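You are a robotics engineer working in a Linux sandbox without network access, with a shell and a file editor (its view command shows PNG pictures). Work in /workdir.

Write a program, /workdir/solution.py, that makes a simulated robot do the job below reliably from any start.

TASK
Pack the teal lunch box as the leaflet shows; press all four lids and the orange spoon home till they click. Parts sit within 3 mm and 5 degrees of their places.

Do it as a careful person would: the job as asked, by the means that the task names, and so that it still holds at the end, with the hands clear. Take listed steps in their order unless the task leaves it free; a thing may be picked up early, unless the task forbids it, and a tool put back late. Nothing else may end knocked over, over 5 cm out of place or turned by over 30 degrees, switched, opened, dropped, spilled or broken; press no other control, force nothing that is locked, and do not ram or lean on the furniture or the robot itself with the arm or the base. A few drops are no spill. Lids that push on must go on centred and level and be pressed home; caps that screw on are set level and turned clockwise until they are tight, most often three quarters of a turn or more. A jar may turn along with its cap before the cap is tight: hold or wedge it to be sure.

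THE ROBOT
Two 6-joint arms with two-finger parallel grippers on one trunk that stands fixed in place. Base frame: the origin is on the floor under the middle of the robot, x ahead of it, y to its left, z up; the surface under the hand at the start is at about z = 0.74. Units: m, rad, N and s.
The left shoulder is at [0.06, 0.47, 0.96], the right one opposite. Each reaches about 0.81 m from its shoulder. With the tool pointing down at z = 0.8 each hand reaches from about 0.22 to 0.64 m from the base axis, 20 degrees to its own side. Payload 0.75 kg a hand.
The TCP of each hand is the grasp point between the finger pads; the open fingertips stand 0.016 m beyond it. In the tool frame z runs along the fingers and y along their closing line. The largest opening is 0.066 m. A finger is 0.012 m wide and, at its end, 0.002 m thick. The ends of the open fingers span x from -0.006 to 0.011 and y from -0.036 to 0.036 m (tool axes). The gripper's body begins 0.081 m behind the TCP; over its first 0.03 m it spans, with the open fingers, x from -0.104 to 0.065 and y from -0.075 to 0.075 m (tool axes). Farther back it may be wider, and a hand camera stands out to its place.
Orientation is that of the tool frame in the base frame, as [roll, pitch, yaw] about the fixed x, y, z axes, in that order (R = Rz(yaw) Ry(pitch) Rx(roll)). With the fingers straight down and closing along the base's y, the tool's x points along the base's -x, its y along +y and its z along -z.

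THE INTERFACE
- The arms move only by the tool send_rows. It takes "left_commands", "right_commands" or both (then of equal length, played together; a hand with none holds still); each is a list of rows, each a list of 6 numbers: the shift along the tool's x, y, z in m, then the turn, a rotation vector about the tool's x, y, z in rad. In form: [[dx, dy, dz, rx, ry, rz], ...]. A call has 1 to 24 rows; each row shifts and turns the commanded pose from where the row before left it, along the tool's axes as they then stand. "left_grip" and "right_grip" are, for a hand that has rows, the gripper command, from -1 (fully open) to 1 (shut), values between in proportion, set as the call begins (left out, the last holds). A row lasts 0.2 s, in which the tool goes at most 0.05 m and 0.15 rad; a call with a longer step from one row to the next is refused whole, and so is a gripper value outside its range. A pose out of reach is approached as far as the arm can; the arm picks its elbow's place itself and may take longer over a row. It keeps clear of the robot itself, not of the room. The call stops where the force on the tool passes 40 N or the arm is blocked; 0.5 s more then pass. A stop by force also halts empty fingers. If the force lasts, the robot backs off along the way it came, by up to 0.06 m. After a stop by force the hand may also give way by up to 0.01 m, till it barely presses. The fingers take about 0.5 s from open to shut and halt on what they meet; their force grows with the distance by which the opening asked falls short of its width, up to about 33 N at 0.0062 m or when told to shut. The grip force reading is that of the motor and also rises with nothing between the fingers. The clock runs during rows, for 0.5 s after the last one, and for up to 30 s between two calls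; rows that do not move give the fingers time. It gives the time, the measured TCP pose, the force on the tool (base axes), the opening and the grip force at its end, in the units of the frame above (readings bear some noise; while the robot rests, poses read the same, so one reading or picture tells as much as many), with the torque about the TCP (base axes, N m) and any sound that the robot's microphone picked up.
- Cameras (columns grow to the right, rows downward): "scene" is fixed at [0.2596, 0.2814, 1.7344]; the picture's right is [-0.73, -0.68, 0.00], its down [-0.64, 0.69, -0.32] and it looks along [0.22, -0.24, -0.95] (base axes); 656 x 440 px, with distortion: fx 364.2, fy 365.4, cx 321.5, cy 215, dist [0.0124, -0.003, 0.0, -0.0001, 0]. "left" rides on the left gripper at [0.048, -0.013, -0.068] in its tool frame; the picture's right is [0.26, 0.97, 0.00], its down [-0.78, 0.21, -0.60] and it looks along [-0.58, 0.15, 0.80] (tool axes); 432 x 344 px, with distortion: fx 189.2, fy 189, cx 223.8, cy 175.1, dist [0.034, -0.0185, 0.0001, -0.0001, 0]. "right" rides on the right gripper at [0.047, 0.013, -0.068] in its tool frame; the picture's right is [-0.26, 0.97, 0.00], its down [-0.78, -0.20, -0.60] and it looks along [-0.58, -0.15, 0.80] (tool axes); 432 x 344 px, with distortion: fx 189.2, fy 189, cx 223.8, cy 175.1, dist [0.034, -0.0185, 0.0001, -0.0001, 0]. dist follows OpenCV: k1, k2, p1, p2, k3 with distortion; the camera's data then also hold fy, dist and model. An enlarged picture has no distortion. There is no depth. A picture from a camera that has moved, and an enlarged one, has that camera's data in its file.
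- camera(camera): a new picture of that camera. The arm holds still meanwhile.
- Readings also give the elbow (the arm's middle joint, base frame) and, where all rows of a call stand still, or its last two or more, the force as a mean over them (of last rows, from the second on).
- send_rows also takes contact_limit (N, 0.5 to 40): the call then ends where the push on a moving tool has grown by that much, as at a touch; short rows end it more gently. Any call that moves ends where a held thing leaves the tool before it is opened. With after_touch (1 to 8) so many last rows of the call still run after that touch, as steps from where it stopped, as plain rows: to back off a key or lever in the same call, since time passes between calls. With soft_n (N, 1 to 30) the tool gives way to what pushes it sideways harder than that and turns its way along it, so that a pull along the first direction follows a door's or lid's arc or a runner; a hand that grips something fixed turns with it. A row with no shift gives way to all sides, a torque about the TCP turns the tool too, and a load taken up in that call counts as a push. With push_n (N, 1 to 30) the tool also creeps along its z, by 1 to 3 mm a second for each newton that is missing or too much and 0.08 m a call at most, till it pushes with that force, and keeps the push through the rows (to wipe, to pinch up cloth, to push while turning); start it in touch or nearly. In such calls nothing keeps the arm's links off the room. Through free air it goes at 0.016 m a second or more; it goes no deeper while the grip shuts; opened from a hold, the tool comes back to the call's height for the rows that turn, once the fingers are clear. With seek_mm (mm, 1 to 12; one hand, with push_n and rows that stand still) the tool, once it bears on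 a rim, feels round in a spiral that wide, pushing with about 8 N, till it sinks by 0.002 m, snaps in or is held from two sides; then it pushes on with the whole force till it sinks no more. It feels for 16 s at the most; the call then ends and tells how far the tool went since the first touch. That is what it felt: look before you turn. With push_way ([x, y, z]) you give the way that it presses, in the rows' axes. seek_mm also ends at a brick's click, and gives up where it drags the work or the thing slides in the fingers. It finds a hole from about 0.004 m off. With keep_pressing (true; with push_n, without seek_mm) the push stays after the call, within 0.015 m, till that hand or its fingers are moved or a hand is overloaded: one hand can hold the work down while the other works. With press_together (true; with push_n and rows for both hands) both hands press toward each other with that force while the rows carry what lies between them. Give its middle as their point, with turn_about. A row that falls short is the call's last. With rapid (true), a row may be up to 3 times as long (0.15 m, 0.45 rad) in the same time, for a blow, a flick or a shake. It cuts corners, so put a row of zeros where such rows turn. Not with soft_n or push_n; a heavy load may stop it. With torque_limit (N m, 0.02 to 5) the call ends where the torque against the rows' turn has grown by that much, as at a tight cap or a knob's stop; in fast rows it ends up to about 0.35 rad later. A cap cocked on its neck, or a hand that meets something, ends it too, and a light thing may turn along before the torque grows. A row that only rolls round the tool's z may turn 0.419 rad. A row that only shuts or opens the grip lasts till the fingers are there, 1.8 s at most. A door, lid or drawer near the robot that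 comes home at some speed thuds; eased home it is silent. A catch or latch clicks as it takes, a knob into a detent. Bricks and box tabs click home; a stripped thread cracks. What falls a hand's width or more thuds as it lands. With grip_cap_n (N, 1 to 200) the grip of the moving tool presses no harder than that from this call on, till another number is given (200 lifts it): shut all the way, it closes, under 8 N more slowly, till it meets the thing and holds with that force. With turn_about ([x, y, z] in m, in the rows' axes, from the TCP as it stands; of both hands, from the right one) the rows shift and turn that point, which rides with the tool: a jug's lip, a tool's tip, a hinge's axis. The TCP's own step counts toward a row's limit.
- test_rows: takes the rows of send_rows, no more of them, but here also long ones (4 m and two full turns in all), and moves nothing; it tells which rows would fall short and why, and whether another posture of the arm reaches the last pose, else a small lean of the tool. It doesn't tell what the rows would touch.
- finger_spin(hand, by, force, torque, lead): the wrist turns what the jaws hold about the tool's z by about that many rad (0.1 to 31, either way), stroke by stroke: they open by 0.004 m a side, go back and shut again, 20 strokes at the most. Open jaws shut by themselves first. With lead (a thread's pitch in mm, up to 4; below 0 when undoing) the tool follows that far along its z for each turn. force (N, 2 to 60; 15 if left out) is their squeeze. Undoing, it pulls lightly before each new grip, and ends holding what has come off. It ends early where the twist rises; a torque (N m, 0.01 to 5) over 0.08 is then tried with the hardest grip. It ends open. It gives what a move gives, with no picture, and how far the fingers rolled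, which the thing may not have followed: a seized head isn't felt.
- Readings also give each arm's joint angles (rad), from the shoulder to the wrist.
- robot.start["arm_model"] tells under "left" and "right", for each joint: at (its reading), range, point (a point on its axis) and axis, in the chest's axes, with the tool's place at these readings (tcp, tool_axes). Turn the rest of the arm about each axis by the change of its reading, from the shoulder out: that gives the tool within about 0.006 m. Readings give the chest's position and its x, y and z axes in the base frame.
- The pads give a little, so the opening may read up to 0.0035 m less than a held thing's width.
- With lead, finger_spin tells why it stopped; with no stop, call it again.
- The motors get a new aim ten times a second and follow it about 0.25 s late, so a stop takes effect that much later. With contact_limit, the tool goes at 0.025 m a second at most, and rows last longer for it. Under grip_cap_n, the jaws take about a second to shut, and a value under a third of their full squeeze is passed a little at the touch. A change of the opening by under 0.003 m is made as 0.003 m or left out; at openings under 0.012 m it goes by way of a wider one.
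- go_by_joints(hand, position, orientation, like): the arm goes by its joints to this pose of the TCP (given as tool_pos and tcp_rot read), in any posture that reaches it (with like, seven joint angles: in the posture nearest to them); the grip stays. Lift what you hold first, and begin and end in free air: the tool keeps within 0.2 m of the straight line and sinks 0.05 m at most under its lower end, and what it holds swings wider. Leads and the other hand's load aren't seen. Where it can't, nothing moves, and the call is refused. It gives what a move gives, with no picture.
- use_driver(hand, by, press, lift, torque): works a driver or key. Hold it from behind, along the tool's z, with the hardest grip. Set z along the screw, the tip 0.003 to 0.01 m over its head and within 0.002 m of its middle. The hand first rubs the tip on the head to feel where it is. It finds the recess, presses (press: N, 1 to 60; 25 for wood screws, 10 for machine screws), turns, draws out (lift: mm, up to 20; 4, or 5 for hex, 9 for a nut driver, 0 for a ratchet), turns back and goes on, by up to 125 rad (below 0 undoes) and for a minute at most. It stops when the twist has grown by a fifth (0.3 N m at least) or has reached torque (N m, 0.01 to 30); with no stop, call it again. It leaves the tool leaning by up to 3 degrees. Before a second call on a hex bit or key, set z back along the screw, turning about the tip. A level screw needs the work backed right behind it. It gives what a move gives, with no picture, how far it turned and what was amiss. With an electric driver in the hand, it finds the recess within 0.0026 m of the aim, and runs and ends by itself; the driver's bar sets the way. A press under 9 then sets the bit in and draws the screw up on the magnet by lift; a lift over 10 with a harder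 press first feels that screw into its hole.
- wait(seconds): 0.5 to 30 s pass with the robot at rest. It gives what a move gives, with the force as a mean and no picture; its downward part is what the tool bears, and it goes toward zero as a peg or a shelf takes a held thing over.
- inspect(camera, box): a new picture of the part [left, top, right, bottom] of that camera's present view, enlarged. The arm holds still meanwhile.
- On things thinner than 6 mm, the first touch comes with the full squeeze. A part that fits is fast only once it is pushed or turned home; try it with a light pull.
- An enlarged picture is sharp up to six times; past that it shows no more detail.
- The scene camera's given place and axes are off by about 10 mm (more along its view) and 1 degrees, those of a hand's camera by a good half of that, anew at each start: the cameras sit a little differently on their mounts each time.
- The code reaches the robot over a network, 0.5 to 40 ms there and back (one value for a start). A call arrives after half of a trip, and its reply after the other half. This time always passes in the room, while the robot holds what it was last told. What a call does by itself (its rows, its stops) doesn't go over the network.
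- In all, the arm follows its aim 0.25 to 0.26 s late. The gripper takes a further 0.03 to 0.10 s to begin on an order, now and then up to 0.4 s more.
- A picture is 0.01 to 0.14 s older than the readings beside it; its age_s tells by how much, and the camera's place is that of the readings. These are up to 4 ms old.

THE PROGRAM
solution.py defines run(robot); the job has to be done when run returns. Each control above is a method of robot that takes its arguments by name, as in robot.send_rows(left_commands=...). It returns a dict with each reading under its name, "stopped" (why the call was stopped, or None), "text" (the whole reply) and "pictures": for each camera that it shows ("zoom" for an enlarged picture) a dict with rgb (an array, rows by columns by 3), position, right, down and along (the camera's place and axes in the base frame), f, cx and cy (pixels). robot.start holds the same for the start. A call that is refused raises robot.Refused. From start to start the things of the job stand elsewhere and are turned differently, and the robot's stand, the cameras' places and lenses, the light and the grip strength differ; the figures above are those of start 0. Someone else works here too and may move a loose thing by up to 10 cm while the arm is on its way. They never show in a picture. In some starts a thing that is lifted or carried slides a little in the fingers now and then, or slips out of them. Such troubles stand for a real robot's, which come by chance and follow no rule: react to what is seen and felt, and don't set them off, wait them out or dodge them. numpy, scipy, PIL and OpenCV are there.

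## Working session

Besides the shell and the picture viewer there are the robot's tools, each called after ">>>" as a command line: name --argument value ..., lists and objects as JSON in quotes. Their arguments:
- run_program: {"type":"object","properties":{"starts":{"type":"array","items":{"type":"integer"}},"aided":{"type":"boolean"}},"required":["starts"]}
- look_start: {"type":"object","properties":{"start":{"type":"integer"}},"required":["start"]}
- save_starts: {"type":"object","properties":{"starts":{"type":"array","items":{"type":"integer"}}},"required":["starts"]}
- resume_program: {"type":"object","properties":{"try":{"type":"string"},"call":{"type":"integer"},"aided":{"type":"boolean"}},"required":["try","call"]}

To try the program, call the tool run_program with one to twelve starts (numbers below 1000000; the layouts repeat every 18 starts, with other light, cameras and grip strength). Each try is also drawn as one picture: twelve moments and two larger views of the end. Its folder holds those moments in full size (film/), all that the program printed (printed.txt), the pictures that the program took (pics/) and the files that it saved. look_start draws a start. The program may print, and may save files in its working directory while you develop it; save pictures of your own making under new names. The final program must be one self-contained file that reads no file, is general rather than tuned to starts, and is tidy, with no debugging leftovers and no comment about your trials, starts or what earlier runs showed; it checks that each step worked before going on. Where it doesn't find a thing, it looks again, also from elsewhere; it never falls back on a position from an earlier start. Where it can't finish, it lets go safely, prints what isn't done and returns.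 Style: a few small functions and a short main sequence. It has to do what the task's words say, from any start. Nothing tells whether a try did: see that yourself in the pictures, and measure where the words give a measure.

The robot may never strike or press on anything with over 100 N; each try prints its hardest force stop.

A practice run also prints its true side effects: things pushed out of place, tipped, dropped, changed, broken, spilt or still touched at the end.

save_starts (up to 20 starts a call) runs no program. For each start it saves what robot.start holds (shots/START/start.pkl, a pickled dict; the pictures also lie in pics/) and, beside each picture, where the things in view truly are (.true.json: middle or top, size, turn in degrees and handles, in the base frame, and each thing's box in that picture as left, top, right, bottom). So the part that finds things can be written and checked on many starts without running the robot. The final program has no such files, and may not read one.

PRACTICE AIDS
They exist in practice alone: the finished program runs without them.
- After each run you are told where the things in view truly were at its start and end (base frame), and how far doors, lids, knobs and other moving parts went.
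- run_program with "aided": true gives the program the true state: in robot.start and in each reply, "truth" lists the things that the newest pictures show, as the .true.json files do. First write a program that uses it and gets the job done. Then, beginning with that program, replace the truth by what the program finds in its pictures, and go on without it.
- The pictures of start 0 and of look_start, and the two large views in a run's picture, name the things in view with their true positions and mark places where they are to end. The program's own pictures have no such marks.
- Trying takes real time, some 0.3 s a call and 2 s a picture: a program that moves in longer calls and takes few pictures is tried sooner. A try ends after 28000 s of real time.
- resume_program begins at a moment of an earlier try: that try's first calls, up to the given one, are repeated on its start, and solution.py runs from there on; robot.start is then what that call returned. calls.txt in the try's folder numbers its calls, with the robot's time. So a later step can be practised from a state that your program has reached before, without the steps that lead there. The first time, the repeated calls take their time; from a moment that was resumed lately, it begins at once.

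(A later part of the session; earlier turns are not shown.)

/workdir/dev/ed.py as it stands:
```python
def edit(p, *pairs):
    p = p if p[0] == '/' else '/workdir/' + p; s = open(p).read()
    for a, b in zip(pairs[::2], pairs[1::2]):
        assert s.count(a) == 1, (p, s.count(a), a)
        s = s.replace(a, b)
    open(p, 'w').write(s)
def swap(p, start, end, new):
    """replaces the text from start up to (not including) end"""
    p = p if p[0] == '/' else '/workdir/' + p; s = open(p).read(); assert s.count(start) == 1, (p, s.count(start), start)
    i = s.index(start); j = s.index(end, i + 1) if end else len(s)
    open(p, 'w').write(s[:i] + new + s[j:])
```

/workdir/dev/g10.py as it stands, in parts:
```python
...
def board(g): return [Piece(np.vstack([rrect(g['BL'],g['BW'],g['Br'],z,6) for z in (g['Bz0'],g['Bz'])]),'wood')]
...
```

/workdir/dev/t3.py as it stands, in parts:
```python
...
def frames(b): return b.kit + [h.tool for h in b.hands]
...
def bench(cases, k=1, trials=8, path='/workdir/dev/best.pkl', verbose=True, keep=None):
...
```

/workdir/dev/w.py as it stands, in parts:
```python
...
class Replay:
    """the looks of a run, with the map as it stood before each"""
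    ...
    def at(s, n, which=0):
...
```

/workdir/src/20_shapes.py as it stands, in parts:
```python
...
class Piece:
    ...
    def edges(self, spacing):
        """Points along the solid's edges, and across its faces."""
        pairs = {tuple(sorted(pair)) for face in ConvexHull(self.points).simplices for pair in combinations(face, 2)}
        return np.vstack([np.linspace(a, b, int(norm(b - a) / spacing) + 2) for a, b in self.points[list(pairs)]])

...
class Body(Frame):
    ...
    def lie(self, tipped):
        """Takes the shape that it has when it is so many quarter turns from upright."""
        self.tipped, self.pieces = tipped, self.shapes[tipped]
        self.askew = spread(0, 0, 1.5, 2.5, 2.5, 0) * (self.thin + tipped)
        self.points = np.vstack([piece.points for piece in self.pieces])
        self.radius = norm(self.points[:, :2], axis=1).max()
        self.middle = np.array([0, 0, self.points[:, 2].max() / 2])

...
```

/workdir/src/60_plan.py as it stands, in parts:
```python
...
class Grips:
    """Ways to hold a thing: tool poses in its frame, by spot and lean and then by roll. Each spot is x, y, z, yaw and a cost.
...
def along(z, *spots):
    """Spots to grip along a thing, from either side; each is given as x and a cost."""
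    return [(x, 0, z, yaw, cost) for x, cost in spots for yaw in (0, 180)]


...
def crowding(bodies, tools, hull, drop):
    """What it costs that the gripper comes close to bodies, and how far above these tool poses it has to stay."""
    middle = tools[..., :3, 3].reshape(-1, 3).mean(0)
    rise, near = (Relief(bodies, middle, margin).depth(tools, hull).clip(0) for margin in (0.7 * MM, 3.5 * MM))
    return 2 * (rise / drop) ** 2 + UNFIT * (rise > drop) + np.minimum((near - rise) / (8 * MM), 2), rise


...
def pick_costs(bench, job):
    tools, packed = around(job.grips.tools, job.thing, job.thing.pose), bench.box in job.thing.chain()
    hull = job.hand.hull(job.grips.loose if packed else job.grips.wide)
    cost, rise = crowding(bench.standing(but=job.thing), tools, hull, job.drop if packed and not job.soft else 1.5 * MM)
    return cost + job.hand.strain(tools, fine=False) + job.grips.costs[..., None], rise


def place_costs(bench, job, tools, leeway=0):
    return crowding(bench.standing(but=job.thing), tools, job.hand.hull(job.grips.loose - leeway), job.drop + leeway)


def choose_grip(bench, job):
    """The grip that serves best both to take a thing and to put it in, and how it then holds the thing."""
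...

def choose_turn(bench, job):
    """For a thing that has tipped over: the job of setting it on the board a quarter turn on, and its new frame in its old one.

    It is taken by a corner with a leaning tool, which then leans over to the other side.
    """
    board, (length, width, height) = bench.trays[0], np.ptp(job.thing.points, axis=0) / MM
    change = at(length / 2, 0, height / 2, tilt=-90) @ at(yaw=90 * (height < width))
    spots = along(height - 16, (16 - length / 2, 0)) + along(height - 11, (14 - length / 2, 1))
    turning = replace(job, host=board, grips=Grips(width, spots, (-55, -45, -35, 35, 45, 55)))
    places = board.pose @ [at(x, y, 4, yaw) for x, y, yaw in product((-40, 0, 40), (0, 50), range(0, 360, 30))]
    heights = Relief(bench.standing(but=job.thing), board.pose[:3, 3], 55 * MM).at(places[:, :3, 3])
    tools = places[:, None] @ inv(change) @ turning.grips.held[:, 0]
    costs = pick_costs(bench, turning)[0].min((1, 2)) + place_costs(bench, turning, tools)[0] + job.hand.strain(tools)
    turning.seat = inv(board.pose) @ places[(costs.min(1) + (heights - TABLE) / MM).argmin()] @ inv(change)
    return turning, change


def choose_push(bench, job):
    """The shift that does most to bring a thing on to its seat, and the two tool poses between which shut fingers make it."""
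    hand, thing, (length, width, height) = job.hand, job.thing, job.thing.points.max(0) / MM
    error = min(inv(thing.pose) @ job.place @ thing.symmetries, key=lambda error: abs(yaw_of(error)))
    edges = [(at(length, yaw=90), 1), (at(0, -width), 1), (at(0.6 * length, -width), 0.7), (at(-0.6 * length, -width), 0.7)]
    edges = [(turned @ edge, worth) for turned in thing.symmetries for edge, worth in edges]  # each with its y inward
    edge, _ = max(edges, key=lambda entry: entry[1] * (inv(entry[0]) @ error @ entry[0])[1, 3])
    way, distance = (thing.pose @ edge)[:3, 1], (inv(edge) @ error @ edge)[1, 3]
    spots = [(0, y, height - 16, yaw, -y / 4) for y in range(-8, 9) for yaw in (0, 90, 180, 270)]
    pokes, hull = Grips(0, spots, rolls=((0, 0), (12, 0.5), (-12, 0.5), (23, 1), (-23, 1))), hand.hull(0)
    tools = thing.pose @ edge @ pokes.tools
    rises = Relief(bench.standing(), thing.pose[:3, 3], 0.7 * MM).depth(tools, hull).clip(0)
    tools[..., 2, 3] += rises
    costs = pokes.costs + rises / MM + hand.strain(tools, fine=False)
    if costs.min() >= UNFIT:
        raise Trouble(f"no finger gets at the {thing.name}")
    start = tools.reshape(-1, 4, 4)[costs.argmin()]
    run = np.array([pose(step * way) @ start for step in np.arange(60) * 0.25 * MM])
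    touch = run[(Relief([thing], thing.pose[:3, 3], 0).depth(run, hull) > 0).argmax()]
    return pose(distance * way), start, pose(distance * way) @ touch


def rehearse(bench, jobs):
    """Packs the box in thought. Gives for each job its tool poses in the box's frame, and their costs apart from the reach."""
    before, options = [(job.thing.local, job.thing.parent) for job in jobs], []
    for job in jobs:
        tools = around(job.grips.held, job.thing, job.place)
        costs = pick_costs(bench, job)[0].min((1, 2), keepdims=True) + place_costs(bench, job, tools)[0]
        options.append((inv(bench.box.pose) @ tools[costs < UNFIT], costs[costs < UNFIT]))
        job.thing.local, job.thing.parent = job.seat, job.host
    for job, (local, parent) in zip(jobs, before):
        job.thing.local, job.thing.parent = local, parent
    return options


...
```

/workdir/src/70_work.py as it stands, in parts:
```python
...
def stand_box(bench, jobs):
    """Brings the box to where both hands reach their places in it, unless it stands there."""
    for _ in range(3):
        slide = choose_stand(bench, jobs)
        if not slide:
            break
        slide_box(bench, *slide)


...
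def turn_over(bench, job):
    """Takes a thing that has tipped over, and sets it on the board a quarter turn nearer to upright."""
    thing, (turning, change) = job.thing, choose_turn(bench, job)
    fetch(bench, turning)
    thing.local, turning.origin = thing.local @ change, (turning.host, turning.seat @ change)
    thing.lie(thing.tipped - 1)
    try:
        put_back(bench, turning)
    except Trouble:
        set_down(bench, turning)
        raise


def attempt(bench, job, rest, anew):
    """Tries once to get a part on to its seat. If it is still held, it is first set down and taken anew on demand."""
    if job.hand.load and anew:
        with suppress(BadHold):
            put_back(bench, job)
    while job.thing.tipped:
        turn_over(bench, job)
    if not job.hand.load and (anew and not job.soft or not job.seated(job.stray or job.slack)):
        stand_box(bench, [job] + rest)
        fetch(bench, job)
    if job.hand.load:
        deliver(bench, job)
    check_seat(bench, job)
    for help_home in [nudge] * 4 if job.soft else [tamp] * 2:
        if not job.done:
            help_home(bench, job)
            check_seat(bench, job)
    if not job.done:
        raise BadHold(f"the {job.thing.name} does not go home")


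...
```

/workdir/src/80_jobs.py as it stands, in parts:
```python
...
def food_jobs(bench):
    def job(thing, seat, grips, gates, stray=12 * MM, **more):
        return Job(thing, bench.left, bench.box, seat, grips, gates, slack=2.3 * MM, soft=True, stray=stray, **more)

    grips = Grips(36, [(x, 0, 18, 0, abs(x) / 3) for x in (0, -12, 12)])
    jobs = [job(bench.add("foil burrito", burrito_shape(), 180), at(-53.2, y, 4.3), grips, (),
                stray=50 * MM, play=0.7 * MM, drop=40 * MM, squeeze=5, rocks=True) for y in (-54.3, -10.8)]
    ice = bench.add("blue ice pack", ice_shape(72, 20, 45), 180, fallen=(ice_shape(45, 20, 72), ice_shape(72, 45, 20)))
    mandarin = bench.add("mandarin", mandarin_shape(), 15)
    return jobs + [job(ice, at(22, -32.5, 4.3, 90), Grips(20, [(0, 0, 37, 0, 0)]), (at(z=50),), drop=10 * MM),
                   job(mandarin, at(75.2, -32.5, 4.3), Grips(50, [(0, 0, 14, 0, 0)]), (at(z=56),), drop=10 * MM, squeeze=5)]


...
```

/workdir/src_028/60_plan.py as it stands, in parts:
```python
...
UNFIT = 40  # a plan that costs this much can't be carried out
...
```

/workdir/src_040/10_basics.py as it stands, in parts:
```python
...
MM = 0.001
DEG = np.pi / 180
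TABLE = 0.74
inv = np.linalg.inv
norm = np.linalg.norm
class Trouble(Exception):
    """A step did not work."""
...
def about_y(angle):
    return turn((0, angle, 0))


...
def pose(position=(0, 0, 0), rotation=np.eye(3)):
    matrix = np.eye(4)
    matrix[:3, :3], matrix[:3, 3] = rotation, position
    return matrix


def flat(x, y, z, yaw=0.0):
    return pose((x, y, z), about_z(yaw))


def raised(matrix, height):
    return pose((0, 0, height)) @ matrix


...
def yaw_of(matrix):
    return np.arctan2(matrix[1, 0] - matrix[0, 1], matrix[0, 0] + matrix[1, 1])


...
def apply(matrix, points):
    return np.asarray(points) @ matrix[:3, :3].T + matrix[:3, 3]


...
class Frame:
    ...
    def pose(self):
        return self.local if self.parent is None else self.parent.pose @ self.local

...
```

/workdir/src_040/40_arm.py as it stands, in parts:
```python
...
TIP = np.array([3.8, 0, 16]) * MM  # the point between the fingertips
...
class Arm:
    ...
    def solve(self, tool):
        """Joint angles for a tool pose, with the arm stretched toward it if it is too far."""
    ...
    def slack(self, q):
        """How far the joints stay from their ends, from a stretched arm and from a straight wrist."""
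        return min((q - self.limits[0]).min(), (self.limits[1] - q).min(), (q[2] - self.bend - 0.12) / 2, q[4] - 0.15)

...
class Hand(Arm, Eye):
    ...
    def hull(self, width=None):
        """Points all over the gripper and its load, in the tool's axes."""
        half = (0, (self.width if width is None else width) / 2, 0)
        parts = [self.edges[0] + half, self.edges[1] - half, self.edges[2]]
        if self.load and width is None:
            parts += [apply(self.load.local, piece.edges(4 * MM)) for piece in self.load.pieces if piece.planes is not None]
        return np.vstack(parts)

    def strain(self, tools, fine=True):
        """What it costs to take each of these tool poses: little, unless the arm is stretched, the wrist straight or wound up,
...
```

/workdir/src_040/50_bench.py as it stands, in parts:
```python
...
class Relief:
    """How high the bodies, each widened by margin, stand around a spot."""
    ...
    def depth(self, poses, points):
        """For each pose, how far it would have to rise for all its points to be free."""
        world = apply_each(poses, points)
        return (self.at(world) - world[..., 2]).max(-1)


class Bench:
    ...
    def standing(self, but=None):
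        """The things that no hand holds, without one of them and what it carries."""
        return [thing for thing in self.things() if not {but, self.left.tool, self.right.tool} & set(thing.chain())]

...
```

```bash
cd /workdir && ./p <<'EOF'
from ed import *
swap('src/60_plan.py', '''    rises = Relief(bench.standing(), thing.pose[:3, 3], 0.7 * MM).depth(tools, hull).clip(0)''', 'def rehearse', '''    own, others = (Relief(bodies, thing.pose[:3, 3], 0.7 * MM) for bodies in ([thing], bench.standing(but=thing)))
    rises = np.max([own.depth(tools, hull)] + [others.depth(pose(run * MM * way) @ tools, hull) for run in (0, 3.5, 7)], 0).clip(0)
    tools[..., 2, 3] += rises
    costs = pokes.costs + rises / MM + hand.strain(tools, fine=False)
    if costs.min() >= UNFIT:
        raise Trouble(f"no finger gets at the {thing.name}")
    start = raised(tools.reshape(-1, 4, 4)[costs.argmin()], -2 * MM)  # where they can't get behind it, they drag it
    run = np.array([pose(step * 0.25 * MM * way) @ start for step in range(60)])
    touch = run[(Relief([thing], thing.pose[:3, 3], 0).depth(run, hull) > 0).argmax()]
    return pose(distance * way), start, pose(distance * way) @ touch


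''')
EOF
awk 'length > 132 {print FILENAME": "FNR}' src/*.py
./p > /tmp/f0.txt 2>&1 <<'EOF' &
from w import *
for d in sorted(glob.glob('/workdir/runs/039_*/log.pkl')):
    R = Replay(d.split('/')[-2]); e = [x for x in R.S if x[1] == 'blue ice pack'][0]
    b, jobs, P, f, l = R.at(e[0], -1); out = []
    for job, (dx, dy) in ((jobs[10], (-4, 0)), (jobs[10], (4, 0)), (jobs[10], (0, 3)), (jobs[10], (0, -4)), (jobs[9], (0, -3.5)), (jobs[9], (-4.5, 0))):
        keep = job.thing.local; job.thing.local = at(dx, dy) @ job.seat; t = time.time()
        try:
            s, a, g = choose_push(b, job); B = inv(b.box.pose)
            out.append(f"z{apply(B @ a, TIP)[2] / MM:.0f} run{norm((g - a)[:3, 3]) / MM - np.hypot(dx, dy):.1f} {Rotation.from_matrix(a[:3, :3] @ about_y(np.pi)).as_euler('yxz')[:2].__mul__(1 / DEG).round().astype(int)} s{b.left.strain(a, fine=False):.0f}")
        except Trouble as x: out.append('none')
        job.thing.local = keep
    print(d.split('/')[-2][-3:], round(yaw_of(b.box.pose) / DEG), ' | '.join(out), f'{time.time() - t:.1f}s')
EOF
./p <<'EOF'
from w import *
rng = np.random.default_rng(1)
for d in sorted(glob.glob('/workdir/runs/039_*/log.pkl')):
    R = Replay(d.split('/')[-2]); e = [x for x in R.S if x[1] == 'blue ice pack'][0]
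    for rep in range(2):
        b, jobs, P, f, l = R.at(e[0], -1); out = []; job = jobs[11]; ice = job.thing; h = job.hand
        ice.lie(2)
        for _ in range(50):
            ice.local = flat(*(e[-1]['frames'][b.kit.index(ice)][0][:3, 3] + (*rng.uniform(-.03, .03, 2), 0)), rng.uniform(0, np.pi))
            pts = apply(raised(ice.pose, 1.5 * MM), ice.pieces[0].edges(5 * MM))
            if (Relief(b.standing(but=ice), ice.pose[:3, 3], 0).at(pts) < pts[:, 2]).all(): break
        out.append(f'{ice.local[:2, 3] / MM} {yaw_of(ice.pose) / DEG:.0f}')
        try:
            while ice.tipped:
                t = time.time(); turning, change = choose_turn(b, job); grip, hold = choose_grip(b, turning)
                A, Z = ice.pose @ grip, turning.place @ hold
                e3 = lambda m: Rotation.from_matrix(m[:3, :3] @ about_y(np.pi)).as_euler('yxz').__mul__(1 / DEG).round().astype(int)
                out.append(f'{e3(A)} s{h.strain(A, False):.1f}/{h.slack(h.solve(A)):.2f} -> {e3(Z)} s{h.strain(Z):.1f}/{h.slack(h.solve(Z)):.2f}')
                ice.local = turning.seat @ change; ice.lie(ice.tipped - 1)
            grip, hold = choose_grip(b, job); out.append(f'ok {time.time() - t:.1f}s')
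        except Trouble as x: out.append(str(x))
        print(d.split('/')[-2][-3:], ' | '.join(out))
EOF
wait; cat /tmp/f0.txt
```

```text
136 [  58.62 -106.85] -60 | no grip reaches both the thing and its place
136 [  29.56 -118.66] 11 | [35  0 11] s0.1/0.49 -> [125   0  64] s0.4/-0.56 | no grip reaches both the thing and its place
137 [  57.29 -102.4 ] -35 | no grip reaches both the thing and its place
137 [  54.33 -120.59] 87 | [-35   0  87] s0.5/0.33 -> [ 55   0 -90] s0.1/0.36 | [35  0  0] s0.0/0.42 -> [-55   0 -90] s0.4/0.51 | ok 0.5s
138 [  41.99 -121.3 ] -8 | no grip reaches both the thing and its place
138 [  43.35 -114.54] 62 | [ -35    0 -118] s0.4/0.62 -> [ 55   0 -91] s0.1/0.35 | [35  0 -1] s0.0/0.33 -> [-55   0 -91] s0.3/0.44 | ok 0.5s
139 [  47.5  -118.17] 43 | [ -35    0 -137] s0.5/0.51 -> [ 55   0 -92] s0.2/0.34 | [35  0 -2] s2.4/0.22 -> [ 125    0 -122] s0.3/-0.27 | ok 0.4s
139 [ 25.81 -99.64] 31 | [ -35    0 -149] s0.5/0.41 -> [ 55   0 -92] s0.2/0.34 | [35  0 -2] s2.4/0.22 -> [ 125    0 -122] s0.3/-0.27 | ok 0.5s
140 [  50.05 -112.38] 55 | [ -35    0 -125] s0.4/0.64 -> [ 55   0 -90] s0.1/0.34 | [35  0  0] s0.1/0.36 -> [-55   0 -90] s0.3/0.47 | ok 0.5s
140 [  38.61 -110.33] 76 | [-35   0  76] s0.5/0.46 -> [ 55   0 -90] s0.1/0.34 | [35  0  0] s0.1/0.36 -> [-55   0 -90] s0.3/0.47 | ok 0.4s
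141 [  51.85 -104.94] -50 | no grip reaches both the thing and its place
141 [  43.47 -113.06] -20 | no grip reaches both the thing and its place
142 [  60.77 -117.97] -53 | no grip reaches both the thing and its place
142 [  65.52 -110.7 ] -6 | [35  0 -6] s0.0/0.51 -> [-55   0  62] s0.3/0.61 | [ 35   0 -28] s0.4/0.37 -> [125   0 -88] s0.5/-0.52 | ok 0.5s
143 [  67.81 -106.65] -36 | no grip reaches both the thing and its place
143 [  74.97 -112.13] 4 | [ -35    0 -176] s0.5/0.36 -> [ 55   0 -90] s0.1/0.35 | [35  0  0] s0.0/0.37 -> [125   0  90] s1008.8/-0.31 | ok 0.5s
144 [  45.94 -107.36] 49 | [ -35    0 -131] s0.4/0.59 -> [  55    0 -118] s0.2/0.48 | [ 35   0 -28] s0.3/0.32 -> [ 125    0 -118] s0.4/-0.34 | ok 0.6s
144 [  56.76 -136.42] -85 | no grip reaches both the thing and its place
145 [  63.   -108.13] -85 | no grip reaches both the thing and its place
145 [  64.5  -106.28] 19 | [35  0 19] s0.1/0.53 -> [125   0  60] s0.4/-0.64 | no grip reaches both the thing and its place
146 [  56.84 -105.37] -44 | no grip reaches both the thing and its place
146 [  48.84 -121.72] -63 | no grip reaches both the thing and its place
147 [  60.01 -133.99] -75 | [-35   0 105] s0.5/0.36 -> [ 55   0 -92] s0.2/0.43 | [35  0 -2] s1.1/0.26 -> [ 125    0 -122] s1147.6/-0.23 | ok 0.5s
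147 [  61.49 -102.92] -91 | [-35   0 -91] s0.3/0.62 -> [ 55   0 -92] s0.2/0.43 | [35  0 -2] s1.1/0.26 -> [ 125    0 -122] s1147.6/-0.23 | ok 0.6s
136 -176 z37 run-0.0 [-12  12] s0 | z38 run0.0 [-12   0] s0 | z35 run-0.0 [  0 -23] s0 | z28 run0.0 [0 0] s0 | z39 run-0.0 [-12  12] s0 | z36 run0.0 [ 0 12] s0 0.5s
137 -2 z37 run-0.0 [-12 -12] s0 | z37 run0.0 [-12   0] s0 | z37 run-0.0 [0 0] s0 | z32 run0.2 [-12   0] s0 | z36 run0.0 [-12 -23] s0 | z37 run-0.0 [-12 -12] s0 0.5s
138 -88 z37 run-0.0 [-12  12] s0 | z37 run-0.0 [-12   0] s0 | z37 run0.0 [-12  12] s0 | z29 run-0.0 [10  0] s0 | z36 run0.0 [-12  23] s1 | z36 run-0.0 [ 0 23] s0 0.4s
139 -87 z37 run-0.0 [-12  12] s0 | z37 run-0.0 [-12   0] s0 | z37 run-0.0 [0 0] s0 | z29 run0.2 [0 0] s0 | z36 run0.0 [  0 -23] s0 | z37 run-0.0 [-12  12] s0 0.5s
140 -175 z37 run-0.0 [-12  23] s0 | z38 run0.0 [-24 -12] s0 | z35 run-0.0 [  0 -23] s0 | z31 run1.0 [-12   0] s0 | z40 run-0.0 [-24  12] s0 | z37 run-0.0 [-12  23] s0 0.5s
141 -171 z37 run-0.0 [-12  23] s0 | z38 run-0.0 [-12   0] s0 | z36 run0.0 [-12 -23] s0 | z30 run0.8 [-12   0] s0 | z39 run-0.0 [-12  12] s0 | z36 run0.0 [ 0 12] s0 0.5s
142 -90 z36 run-0.0 [ 0 12] s0 | z36 run0.0 [0 0] s0 | z37 run-0.0 [0 0] s0 | z30 run0.8 [0 0] s0 | z37 run0.0 [-12 -23] s0 | z36 run0.0 [ 0 12] s0 0.6s
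143 1 z36 run0.0 [  0 -12] s0 | z36 run0.0 [ 0 12] s0 | z37 run-0.0 [-12  12] s0 | z30 run0.5 [-12   0] s0 | z39 run-0.0 [-12   0] s0 | z36 run0.0 [  0 -12] s0 0.5s
144 -87 z37 run0.0 [-12  12] s0 | z36 run0.0 [0 0] s0 | z37 run0.0 [0 0] s0 | z29 run0.2 [10  0] s0 | z36 run0.0 [-12 -23] s0 | z37 run0.0 [-12  12] s0 0.5s
145 -95 z36 run-0.0 [ 0 12] s0 | z36 run0.0 [  0 -12] s0 | z36 run0.0 [ 0 12] s0 | z28 run-0.0 [0 0] s0 | z36 run0.0 [  0 -23] s0 | z38 run0.0 [-12  12] s0 0.5s
146 -93 z36 run0.0 [ 0 12] s0 | z37 run0.0 [-12 -12] s0 | z37 run-0.0 [-12  12] s0 | z29 run0.3 [-12   0] s0 | z36 run0.0 [  0 -23] s0 | z37 run-0.0 [-12 -12] s0 0.6s
147 -85 z36 run0.0 [ 0 12] s0 | z36 run-0.0 [  0 -12] s0 | z36 run-0.0 [ 0 12] s0 | z28 run-0.0 [0 0] s0 | z36 run0.0 [  0 -23] s0 | z36 run-0.0 [ 0 23] s0 0.5s
```

```bash
cd /workdir && ./p <<'EOF'
from ed import *
swap('src/60_plan.py', 'def choose_turn(', 'def choose_push', '''def choose_turn(bench, job):
    """For a thing that has tipped over: the job of setting it on the board a quarter turn on, and its new frame in its old one.

    It is taken by a corner with a leaning tool, which then leans over to the other side. If there is no room for that,
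    it is only moved to the board's middle.
    """
    board, (length, width, height) = bench.trays[0], np.ptp(job.thing.points, axis=0) / MM
    corners = along(height - 16, (16 - length / 2, 0)) + along(height - 11, (14 - length / 2, 1))
    leaning, plain = Grips(width, corners, (-55, -45, -35, 35, 45, 55)), Grips(width, along(height - 12, (0, 0), (15, 1)))
    leaning.costs += UNFIT * (leaning.tools[..., 0, 2] < 0)
    places = board.pose @ [at(x, y, 4, yaw) for x, y, yaw in product((-40, 0, 40), (20, 60), range(0, 360, 30))]
    taken = Relief(bench.standing(but=job.thing), board.pose[:3, 3], 55 * MM).at(places[:, :3, 3]) > TABLE + 6 * MM
    for grips, change in (leaning, at(length / 2, 0, height / 2, tilt=-90) @ at(yaw=90 * (height < width))), (plain, at()):
        turning, tools = replace(job, host=board, grips=grips), places[:, None] @ inv(change) @ grips.held[:, 0]
        costs = pick_costs(bench, turning)[0].min((1, 2)) + place_costs(bench, turning, tools)[0] + job.hand.strain(tools)
        turning.seat = inv(board.pose) @ places[(costs.min(1) + UNFIT * taken).argmin()] @ inv(change)
        if costs.min() < UNFIT / 4:
            break
    return turning, change


''')
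edit('src/70_work.py', '''    thing.lie(thing.tipped - 1)
''', '''    thing.lie(thing.tipped - int(change[2, 2] < 0.5))
''', '''    while job.thing.tipped:
        turn_over(bench, job)
''', '''    for _ in range(3):
        if job.thing.tipped:
            turn_over(bench, job)
    if job.thing.tipped:
        raise Trouble(f"the {job.thing.name} does not stand upright")
''')
EOF
awk 'length > 132 {print FILENAME": "FNR}' src/*.py
cat > /tmp/tt.py <<'EOF'
from w import *
rng = np.random.default_rng(PART)
for d in sorted(glob.glob('/workdir/runs/039_*/log.pkl'))[PART::2]:
    R = Replay(d.split('/')[-2]); e = [x for x in R.S if x[1] == 'blue ice pack'][0]
    for rep in range(3):
        b, jobs, P, f, l = R.at(e[0], -1); out = []; job = jobs[11]; ice = job.thing; h = job.hand
        ice.lie(2)
        for _ in range(50):
            ice.local = flat(*(e[-1]['frames'][b.kit.index(ice)][0][:3, 3] + (*rng.uniform(-.03, .03, 2), 0)), rng.uniform(0, np.pi))
            pts = apply(raised(ice.pose, 1.5 * MM), ice.pieces[0].edges(5 * MM))
            if (Relief(b.standing(but=ice), ice.pose[:3, 3], 0).at(pts) < pts[:, 2]).all(): break
        out.append(f'{(ice.local[:2, 3] / MM).round()} {yaw_of(ice.pose) / DEG:.0f}')
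        try:
            for _ in range(4):
                if not ice.tipped: break
                t = time.time(); turning, change = choose_turn(b, job); grip, hold = choose_grip(b, turning)
                A, Z = ice.pose @ grip, turning.place @ hold
                e3 = lambda m: Rotation.from_matrix(m[:3, :3] @ about_y(np.pi)).as_euler('yxz').__mul__(1 / DEG).round().astype(int)[::2]
                out.append(f'{e3(A)} s{h.strain(A, False):.1f}/{h.slack(h.solve(A)):.2f} -> {e3(Z)} s{h.strain(Z):.1f}/{h.slack(h.solve(Z)):.2f}')
                ice.local = turning.seat @ change; ice.lie(ice.tipped - int(change[2, 2] < 0.5))
            grip, hold = choose_grip(b, job); out.append(f'ok')
        except Trouble as x: out.append(str(x))
        print(d.split('/')[-2][-3:], ' | '.join(out))
EOF
sed 's/PART/0/g' /tmp/tt.py | ./p > /tmp/f0.txt 2>&1 & sed 's/PART/1/g' /tmp/tt.py | ./p; wait; cat /tmp/f0.txt
```

```text
137 [  39. -104.] 7 | [0 7] s0.1/0.49 -> [  0 -30] s0.0/0.48 | [  0 -30] s0.0/0.48 -> [  0 -30] s0.0/0.48 | [  0 -30] s0.0/0.48 -> [  0 -30] s0.0/0.48 | [  0 -30] s0.0/0.48 -> [  0 -30] s0.0/0.48 | ok
137 [  57. -102.] -35 | [  0 -35] s0.0/0.52 -> [  0 -30] s0.0/0.48 | [  0 -30] s0.0/0.48 -> [  0 -30] s0.0/0.48 | [  0 -30] s0.0/0.48 -> [  0 -30] s0.0/0.48 | [  0 -30] s0.0/0.48 -> [  0 -30] s0.0/0.48 | ok
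137 [  54. -121.] 87 | [-35  87] s0.5/0.33 -> [ 55 -90] s0.1/0.32 | [35  0] s0.5/0.35 -> [-55 -90] s0.3/0.49 | ok
139 [  75. -105.] 5 | [35  5] s0.0/0.33 -> [-55  58] s0.3/0.45 | [-35 -32] s7.9/0.21 -> [ 55 -92] s0.2/0.19 | ok
139 [  34. -139.] 82 | [-35 -98] s0.3/0.59 -> [ 55 -92] s0.2/0.28 | [ 0 -2] s0.0/0.60 -> [ 0 -2] s0.0/0.49 | [ 0 -2] s0.0/0.49 -> [ 0 -2] s0.0/0.49 | [ 0 -2] s0.0/0.49 -> [ 0 -2] s0.0/0.49 | ok
139 [  64. -112.] 73 | [ -35 -107] s0.4/0.66 -> [ 55 -92] s0.2/0.29 | [ 0 -2] s0.0/0.60 -> [ 0 -2] s0.0/0.49 | [ 0 -2] s0.0/0.49 -> [ 0 -2] s0.0/0.49 | [ 0 -2] s0.0/0.49 -> [ 0 -2] s0.0/0.49 | ok
141 [  39. -119.] -6 | [ 0 -6] s0.1/0.56 -> [  0 -28] s0.0/0.43 | [  0 -28] s0.0/0.43 -> [  0 152] s40.6/-0.08 | [  0 -28] s0.0/0.43 -> [  0 152] s40.6/-0.08 | [  0 -28] s0.0/0.43 -> [  0 152] s40.6/-0.08 | ok
141 [  41. -113.] 65 | [ -35 -115] s0.3/0.65 -> [ 55 -88] s0.1/0.18 | [35  2] s0.3/0.21 -> [-55  32] s0.3/0.49 | ok
141 [  46. -102.] 35 | [-35  35] s0.4/0.59 -> [ 55 -88] s0.1/0.18 | [35  2] s0.3/0.21 -> [-55  32] s0.3/0.49 | ok
143 [  50. -115.] 55 | [ -35 -125] s0.4/0.62 -> [ 55 -90] s0.1/0.30 | [35  0] s0.8/0.25 -> [-55 -90] s0.3/0.42 | ok
143 [  39. -113.] 76 | [ -35 -104] s0.5/0.60 -> [ 55 -90] s0.1/0.30 | [35  0] s0.8/0.25 -> [-55 -90] s0.3/0.42 | ok
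143 [  52. -108.] -51 | [  0 -51] s0.0/0.52 -> [  0 -30] s0.0/0.44 | [  0 -30] s0.0/0.44 -> [  0 -30] s0.0/0.44 | [  0 -30] s0.0/0.44 -> [  0 -30] s0.0/0.44 | [  0 -30] s0.0/0.44 -> [  0 -30] s0.0/0.44 | ok
145 [  48. -116.] -22 | [ 35 -22] s0.0/0.36 -> [-55 -90] s0.2/0.48 | [ 35 180] s6.8/0.24 -> [-55 -90] s0.3/0.42 | ok
145 [  62. -121.] -55 | [  0 -55] s0.0/0.51 -> [  0 -30] s0.0/0.43 | [  0 -30] s0.0/0.43 -> [  0 -30] s0.0/0.43 | [  0 -30] s0.0/0.43 -> [  0 150] s40.6/-0.02 | [  0 -30] s0.0/0.43 -> [  0 150] s40.6/-0.02 | ok
145 [  66. -114.] -8 | [35 -8] s0.0/0.36 -> [-55 -90] s0.2/0.48 | [ 35 180] s6.8/0.24 -> [-55 -90] s0.3/0.42 | ok
147 [  65. -103.] 45 | [-35  45] s0.3/0.56 -> [ 55 -92] s0.2/0.38 | [ 0 -2] s0.0/0.63 -> [ 0 -2] s0.0/0.52 | [ 0 -2] s0.0/0.52 -> [ 0 -2] s0.0/0.52 | [ 0 -2] s0.0/0.52 -> [ 0 -2] s0.0/0.52 | ok
147 [  58. -104.] 5 | [0 5] s0.0/0.48 -> [ 0 -2] s0.0/0.44 | [ 0 -2] s0.0/0.44 -> [ 0 -2] s0.0/0.44 | [ 0 -2] s0.0/0.44 -> [ 0 -2] s0.0/0.44 | [ 0 -2] s0.0/0.44 -> [ 0 -2] s0.0/0.44 | ok
147 [  60. -134.] -75 | [-35 105] s0.5/0.36 -> [ 55 -92] s0.2/0.38 | [ 0 -2] s0.0/0.63 -> [ 0 -2] s0.0/0.52 | [ 0 -2] s0.0/0.52 -> [ 0 -2] s0.0/0.52 | [ 0 -2] s0.0/0.52 -> [ 0 -2] s0.0/0.52 | ok
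136 [  29. -115.] 78 | [-35  78] s0.5/0.45 -> [ 55 -86] s0.1/0.18 | [35  4] s0.4/0.22 -> [-55  64] s0.4/0.28 | ok
136 [  64. -120.] 12 | [ -35 -168] s0.5/0.39 -> [ 55 -86] s0.1/0.18 | [35  4] s0.4/0.22 -> [-55  64] s0.4/0.28 | ok
136 [  38. -112.] 11 | [  35 -169] s3.3/0.51 -> [-55  34] s0.3/0.51 | [  0 -56] s0.0/0.51 -> [  0 -26] s0.0/0.66 | [ 35 -26] s1.3/0.15 -> [-55  64] s0.4/0.28 | ok
138 [  58. -128.] -86 | [-35  94] s0.6/0.31 -> [ 55 -91] s0.1/0.31 | [35 -1] s0.6/0.25 -> [-55 -91] s0.3/0.42 | ok
138 [  47. -113.] 25 | [-35  25] s1.2/0.59 -> [ 55 -91] s0.1/0.30 | [35 -1] s0.6/0.25 -> [-55 -91] s0.3/0.42 | ok
138 [  61. -119.] -33 | [  0 -33] s0.0/0.51 -> [  0 -31] s0.0/0.44 | [  0 -31] s0.0/0.44 -> [  0 -31] s0.0/0.44 | [  0 -31] s0.0/0.44 -> [  0 -31] s0.0/0.44 | [  0 -31] s0.0/0.44 -> [  0 -31] s0.0/0.44 | ok
140 [  42. -101.] 52 | [ -35 -128] s0.4/0.63 -> [ 55 -90] s0.1/0.30 | [35  0] s1.2/0.28 -> [-55 -90] s0.3/0.45 | ok
140 [ 52. -98.] -79 | [  0 -79] s0.1/0.54 -> [  0 -30] s0.0/0.45 | [  0 -30] s0.0/0.45 -> [  0 -30] s0.0/0.45 | [  0 -30] s0.0/0.45 -> [  0 150] s40.6/-0.07 | [  0 -30] s0.0/0.45 -> [  0 150] s40.6/-0.07 | ok
140 [ 49. -94.] -24 | [  0 -24] s0.0/0.54 -> [  0 150] s40.6/-0.07 | [  0 -30] s0.0/0.45 -> [  0 150] s40.6/-0.07 | [  0 -30] s0.0/0.45 -> [  0 150] s40.6/-0.07 | [  0 -30] s0.0/0.45 -> [  0 150] s40.6/-0.07 | ok
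142 [  47. -113.] 79 | [ -35 -101] s0.4/0.45 -> [ 55 -58] s0.1/0.31 | [35 32] s0.0/0.44 -> [-55  62] s0.3/0.45 | ok
142 [  66. -113.] 91 | [-35  91] s0.5/0.36 -> [ 55 -58] s0.1/0.31 | [35 32] s0.0/0.44 -> [-55  62] s0.3/0.45 | ok
142 [  65. -107.] 40 | [ 0 40] s0.2/0.39 -> [0 2] s0.0/0.61 | [0 2] s0.0/0.61 -> [0 2] s0.0/0.61 | [0 2] s0.0/0.61 -> [0 2] s0.0/0.61 | [0 2] s0.0/0.61 -> [0 2] s0.0/0.61 | ok
144 [  43. -108.] 73 | [ -35 -107] s0.4/0.60 -> [55 92] s0.7/0.48 | [  35 -178] s4.3/0.33 -> [-55  62] s0.4/0.39 | ok
144 [  36. -123.] 23 | [-35  23] s0.3/0.60 -> [55 92] s0.7/0.48 | [  35 -178] s4.3/0.33 -> [-55  62] s0.4/0.39 | ok
144 [  36. -123.] -85 | [  0 -85] s0.1/0.52 -> [  0 152] s40.6/-0.08 | [  0 -28] s0.0/0.55 -> [  0 152] s40.6/-0.08 | [  0 -28] s0.0/0.55 -> [  0 152] s40.6/-0.08 | [  0 -28] s0.0/0.55 -> [  0 152] s40.6/-0.08 | ok
146 [  44. -102.] -77 | [  0 -77] s0.1/0.49 -> [  0 -29] s0.0/0.47 | [  0 -29] s0.0/0.47 -> [  0 -29] s0.0/0.47 | [  0 -29] s0.0/0.47 -> [  0 151] s40.6/-0.03 | [  0 -29] s0.0/0.47 -> [  0 -29] s0.0/0.47 | ok
146 [  60. -127.] 85 | [-35  85] s0.5/0.38 -> [ 55 -89] s0.1/0.33 | [35  1] s0.0/0.30 -> [-55 -89] s0.3/0.45 | ok
146 [  57. -117.] 11 | [ -35 -169] s0.5/0.38 -> [ 55 -89] s0.1/0.33 | [35  1] s0.0/0.30 -> [-55 -89] s0.3/0.45 | ok
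```

```bash
cd /workdir && ./p <<'EOF'
from ed import *
swap('src/60_plan.py', 'def choose_turn(', 'def choose_push', '''def choose_turn(bench, job):
    """For a thing that has tipped over: the job of setting it on the board a quarter turn on, and its new frame in its old one.

    It is taken by a corner with a leaning tool, which then leans over to the other side. If there is no room for that,
    it is only moved to where there is.
    """
    def costs_at(frames, grips):
        tools = frames[:, None] @ grips.held[:, 0]
        return crowding(others, tools, job.hand.hull(grips.wide), 2 * MM)[0] + job.hand.strain(tools)

    board, others, (length, width, height) = bench.trays[0], bench.standing(but=job.thing), np.ptp(job.thing.points, axis=0) / MM
    corners = along(height - 16, (16 - length / 2, 0)) + along(height - 11, (14 - length / 2, 1))
    leaning, plain = Grips(width, corners, (-55, -45, -35, 35, 45, 55)), Grips(width, along(height - 12, (0, 0), (15, 1)))
    leaning.costs += UNFIT * (leaning.tools[..., 0, 2] < 0)
    places = board.pose @ [at(x, y, 4, yaw) for x, y, yaw in product((-40, 0, 40), (20, 60), range(0, 360, 30))]
    taken = Relief(others, board.pose[:3, 3], 55 * MM).at(places[:, :3, 3]) > TABLE + 6 * MM
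    onward = costs_at(places, leaning).min(1) + UNFIT * taken
    for grips, change in (leaning, at(length / 2, 0, height / 2, tilt=-90) @ at(yaw=90 * (height < width))), (plain, at()):
        turning = replace(job, host=board, grips=grips, drop=3 * MM)
        costs = (pick_costs(bench, turning)[0].min((1, 2)) + costs_at(places @ inv(change), grips)).min(1)
        turning.seat = inv(board.pose) @ places[(costs + onward).argmin()] @ inv(change)
        if costs.min() < UNFIT / 3:
            break
    return turning, change


''')
EOF
awk 'length > 132 {print FILENAME": "FNR}' src/*.py
sed -i 's/A, Z = ice.pose @ grip, turning.place @ hold/A = ice.pose @ grip; Z = min(turning.place @ ice.symmetries @ hold, key=lambda m: h.strain(m) + 99 * (m[2, 2] > 0))/' /tmp/tt.py
sed 's/PART/0/g' /tmp/tt.py | ./p > /tmp/f0.txt 2>&1 & sed 's/PART/1/g' /tmp/tt.py | ./p; wait; cat /tmp/f0.txt
```

```text
137 [  39. -104.] 7 | [0 7] s0.1/0.49 -> [  0 -30] s0.0/0.62 | [  0 -30] s0.0/0.62 -> [  0 -30] s0.0/0.62 | [  0 -30] s0.0/0.62 -> [  0 -30] s0.0/0.62 | [  0 -30] s0.0/0.62 -> [  0 -30] s0.0/0.62 | ok
137 [  57. -102.] -35 | [  0 -35] s0.0/0.52 -> [  0 -30] s0.0/0.62 | [  0 -30] s0.0/0.62 -> [  0 -30] s0.0/0.62 | [  0 -30] s0.0/0.62 -> [  0 -30] s0.0/0.62 | [  0 -30] s0.0/0.62 -> [  0 -30] s0.0/0.62 | ok
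137 [  54. -121.] 87 | [-35  87] s0.5/0.33 -> [ 55 -90] s0.1/0.32 | [35  0] s0.5/0.35 -> [-55 -90] s0.3/0.49 | ok
139 [  75. -105.] 5 | [35  5] s0.0/0.33 -> [-55  58] s0.3/0.53 | [  0 -32] s0.0/0.60 -> [  0 -62] s0.1/0.44 | [-35 -62] s0.1/0.53 -> [ 55 -92] s0.2/0.19 | ok
139 [  34. -139.] 82 | [-55 -98] s0.4/0.30 -> [ 35 118] s0.5/0.52 | [-35  28] s0.1/0.55 -> [ 55 -92] s0.2/0.19 | ok
139 [  64. -112.] 73 | [ -55 -107] s0.4/0.42 -> [ 35 118] s0.5/0.52 | [-35  28] s0.1/0.55 -> [ 55 -92] s0.2/0.19 | ok
141 [  39. -119.] -6 | [ 0 -6] s0.1/0.56 -> [  0 -28] s0.0/0.58 | [  0 -28] s0.0/0.58 -> [  0 -28] s0.0/0.58 | [  0 -28] s0.0/0.58 -> [  0 -28] s0.0/0.58 | [  0 -28] s0.0/0.58 -> [  0 -28] s0.0/0.58 | ok
141 [  41. -113.] 65 | [ -45 -115] s0.3/0.56 -> [ 45 -88] s0.1/0.30 | [35  2] s0.3/0.21 -> [-55  92] s0.7/0.06 | ok
141 [  46. -102.] 35 | [  35 -145] s0.2/0.58 -> [-55  62] s0.4/0.43 | [ 35 -28] s1.0/0.15 -> [-55  92] s0.7/0.06 | ok
143 [  50. -115.] 55 | [ -35 -125] s0.4/0.62 -> [ 55 -90] s0.1/0.30 | [35  0] s0.8/0.25 -> [-55 -90] s0.3/0.42 | ok
143 [  39. -113.] 76 | [ -35 -104] s0.5/0.60 -> [ 55 -90] s0.1/0.30 | [35  0] s0.8/0.25 -> [-55 -90] s0.3/0.42 | ok
143 [  52. -108.] -51 | [  0 -51] s0.0/0.52 -> [  0 -30] s0.0/0.62 | [  0 -30] s0.0/0.62 -> [  0 -30] s0.0/0.62 | [  0 -30] s0.0/0.62 -> [  0 -30] s0.0/0.62 | [  0 -30] s0.0/0.62 -> [  0 -30] s0.0/0.62 | ok
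145 [  48. -116.] -22 | [ 35 -22] s0.0/0.36 -> [-55  60] s0.4/0.52 | [ 35 -30] s1.9/0.23 -> [-55 -90] s0.3/0.42 | ok
145 [  62. -121.] -55 | [  0 -55] s0.0/0.51 -> [0 0] s0.0/0.61 | [35  0] s2.6/0.09 -> [-55  60] s0.4/0.52 | [ 35 -30] s1.9/0.23 -> [-55 -90] s0.3/0.42 | ok
145 [  66. -114.] -8 | [35 -8] s0.0/0.36 -> [-55  60] s0.4/0.52 | [ 35 -30] s1.9/0.23 -> [-55 -90] s0.3/0.42 | ok
147 [  65. -103.] 45 | [-35  45] s0.3/0.56 -> [ 55 -92] s0.2/0.38 | [ 0 -2] s0.0/0.63 -> [  0 -62] s0.1/0.63 | [-35 -62] s0.2/0.69 -> [ 55 -92] s0.2/0.29 | ok
147 [  58. -104.] 5 | [0 5] s0.0/0.48 -> [  0 -62] s0.1/0.55 | [-35 -62] s1.5/0.56 -> [ 55 -92] s0.2/0.38 | [ 0 -2] s0.0/0.63 -> [  0 -62] s0.1/0.63 | [-35 -62] s0.2/0.69 -> [ 55 -92] s0.2/0.29 | ok
147 [  60. -134.] -75 | [-35 105] s0.5/0.36 -> [  55 -122] s0.3/0.56 | [  0 -32] s0.0/0.62 -> [  0 -62] s0.1/0.63 | [-35 -62] s0.2/0.69 -> [ 55 -92] s0.2/0.29 | ok
136 [  29. -115.] 78 | [-35  78] s0.5/0.45 -> [  55 -146] s1.6/0.61 | [ 35 -56] s0.3/0.23 -> [-55  34] s1.0/0.55 | ok
136 [  64. -120.] 12 | [  35 -168] s1.0/0.56 -> [-55  64] s0.4/0.43 | [ 35 -26] s1.3/0.15 -> [-55  34] s1.0/0.55 | ok
136 [  38. -112.] 11 | [  35 -169] s3.3/0.51 -> [-55  64] s0.4/0.43 | [ 35 -26] s1.3/0.15 -> [-55  34] s1.0/0.55 | ok
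138 [  58. -128.] -86 | [-35  94] s0.6/0.31 -> [ 55 -91] s0.1/0.31 | [35 -1] s0.6/0.25 -> [-55  59] s0.4/0.32 | ok
138 [  47. -113.] 25 | [-35  25] s1.2/0.59 -> [ 55 -91] s0.1/0.30 | [35 -1] s0.6/0.25 -> [-55  59] s0.4/0.32 | ok
138 [  61. -119.] -33 | [  0 -33] s0.0/0.51 -> [  0 -31] s0.0/0.61 | [  0 -31] s0.0/0.61 -> [  0 -31] s0.0/0.61 | [  0 -31] s0.0/0.61 -> [  0 -31] s0.0/0.61 | [  0 -31] s0.0/0.61 -> [  0 -31] s0.0/0.61 | ok
140 [  42. -101.] 52 | [ -35 -128] s0.4/0.63 -> [ 55 -90] s0.1/0.30 | [35  0] s1.2/0.28 -> [-55 -90] s0.3/0.45 | ok
140 [ 52. -98.] -79 | [  0 -79] s0.1/0.54 -> [0 0] s0.0/0.63 | [35  0] s2.6/0.13 -> [-55  60] s0.4/0.52 | [ 35 -30] s1.9/0.26 -> [-55 -90] s0.3/0.45 | ok
140 [ 49. -94.] -24 | [  0 -24] s0.0/0.54 -> [0 0] s0.0/0.63 | [35  0] s2.6/0.13 -> [-55  60] s0.4/0.52 | [ 35 -30] s1.9/0.26 -> [-55 -90] s0.3/0.45 | ok
142 [  47. -113.] 79 | [ -35 -101] s0.4/0.45 -> [ 55 -58] s0.3/0.26 | [35 32] s0.0/0.44 -> [-55  62] s0.3/0.50 | ok
142 [  66. -113.] 91 | [-35  91] s0.5/0.36 -> [ 55 -58] s0.3/0.26 | [35 32] s0.0/0.44 -> [-55  62] s0.3/0.50 | ok
142 [  65. -107.] 40 | [ 0 40] s0.2/0.39 -> [0 2] s0.0/0.58 | [35  2] s0.8/0.23 -> [-55  62] s0.3/0.54 | [ 35 -28] s0.0/0.41 -> [-55  62] s0.3/0.50 | ok
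144 [  43. -108.] 73 | [ -45 -107] s0.5/0.51 -> [ 45 -88] s0.1/0.34 | [35  2] s1.8/0.23 -> [-55 -88] s0.5/0.44 | ok
144 [  36. -123.] 23 | [  35 -157] s0.3/0.60 -> [-55  92] s0.6/0.25 | [35  2] s1.8/0.23 -> [-55 -88] s0.5/0.44 | ok
144 [  36. -123.] -85 | [  0 -85] s0.1/0.52 -> [  0 -58] s0.0/0.60 | [  0 -58] s0.0/0.60 -> [  0 -58] s0.0/0.60 | [  0 -58] s0.0/0.60 -> [  0 -58] s0.0/0.60 | [  0 -58] s0.0/0.60 -> [  0 -58] s0.0/0.60 | ok
146 [  44. -102.] -77 | [  0 -77] s0.1/0.49 -> [  0 -29] s0.0/0.61 | [  0 -29] s0.0/0.61 -> [  0 -29] s0.0/0.61 | [  0 -29] s0.0/0.61 -> [  0 -29] s0.0/0.61 | [  0 -29] s0.0/0.61 -> [  0 -29] s0.0/0.61 | ok
146 [  60. -127.] 85 | [-35  85] s0.5/0.38 -> [ 55 -89] s0.1/0.33 | [35  1] s0.0/0.30 -> [-55 -89] s0.3/0.45 | ok
146 [  57. -117.] 11 | [ -35 -169] s0.5/0.38 -> [ 55 -89] s0.1/0.33 | [35  1] s0.0/0.30 -> [-55 -89] s0.3/0.45 | ok
```

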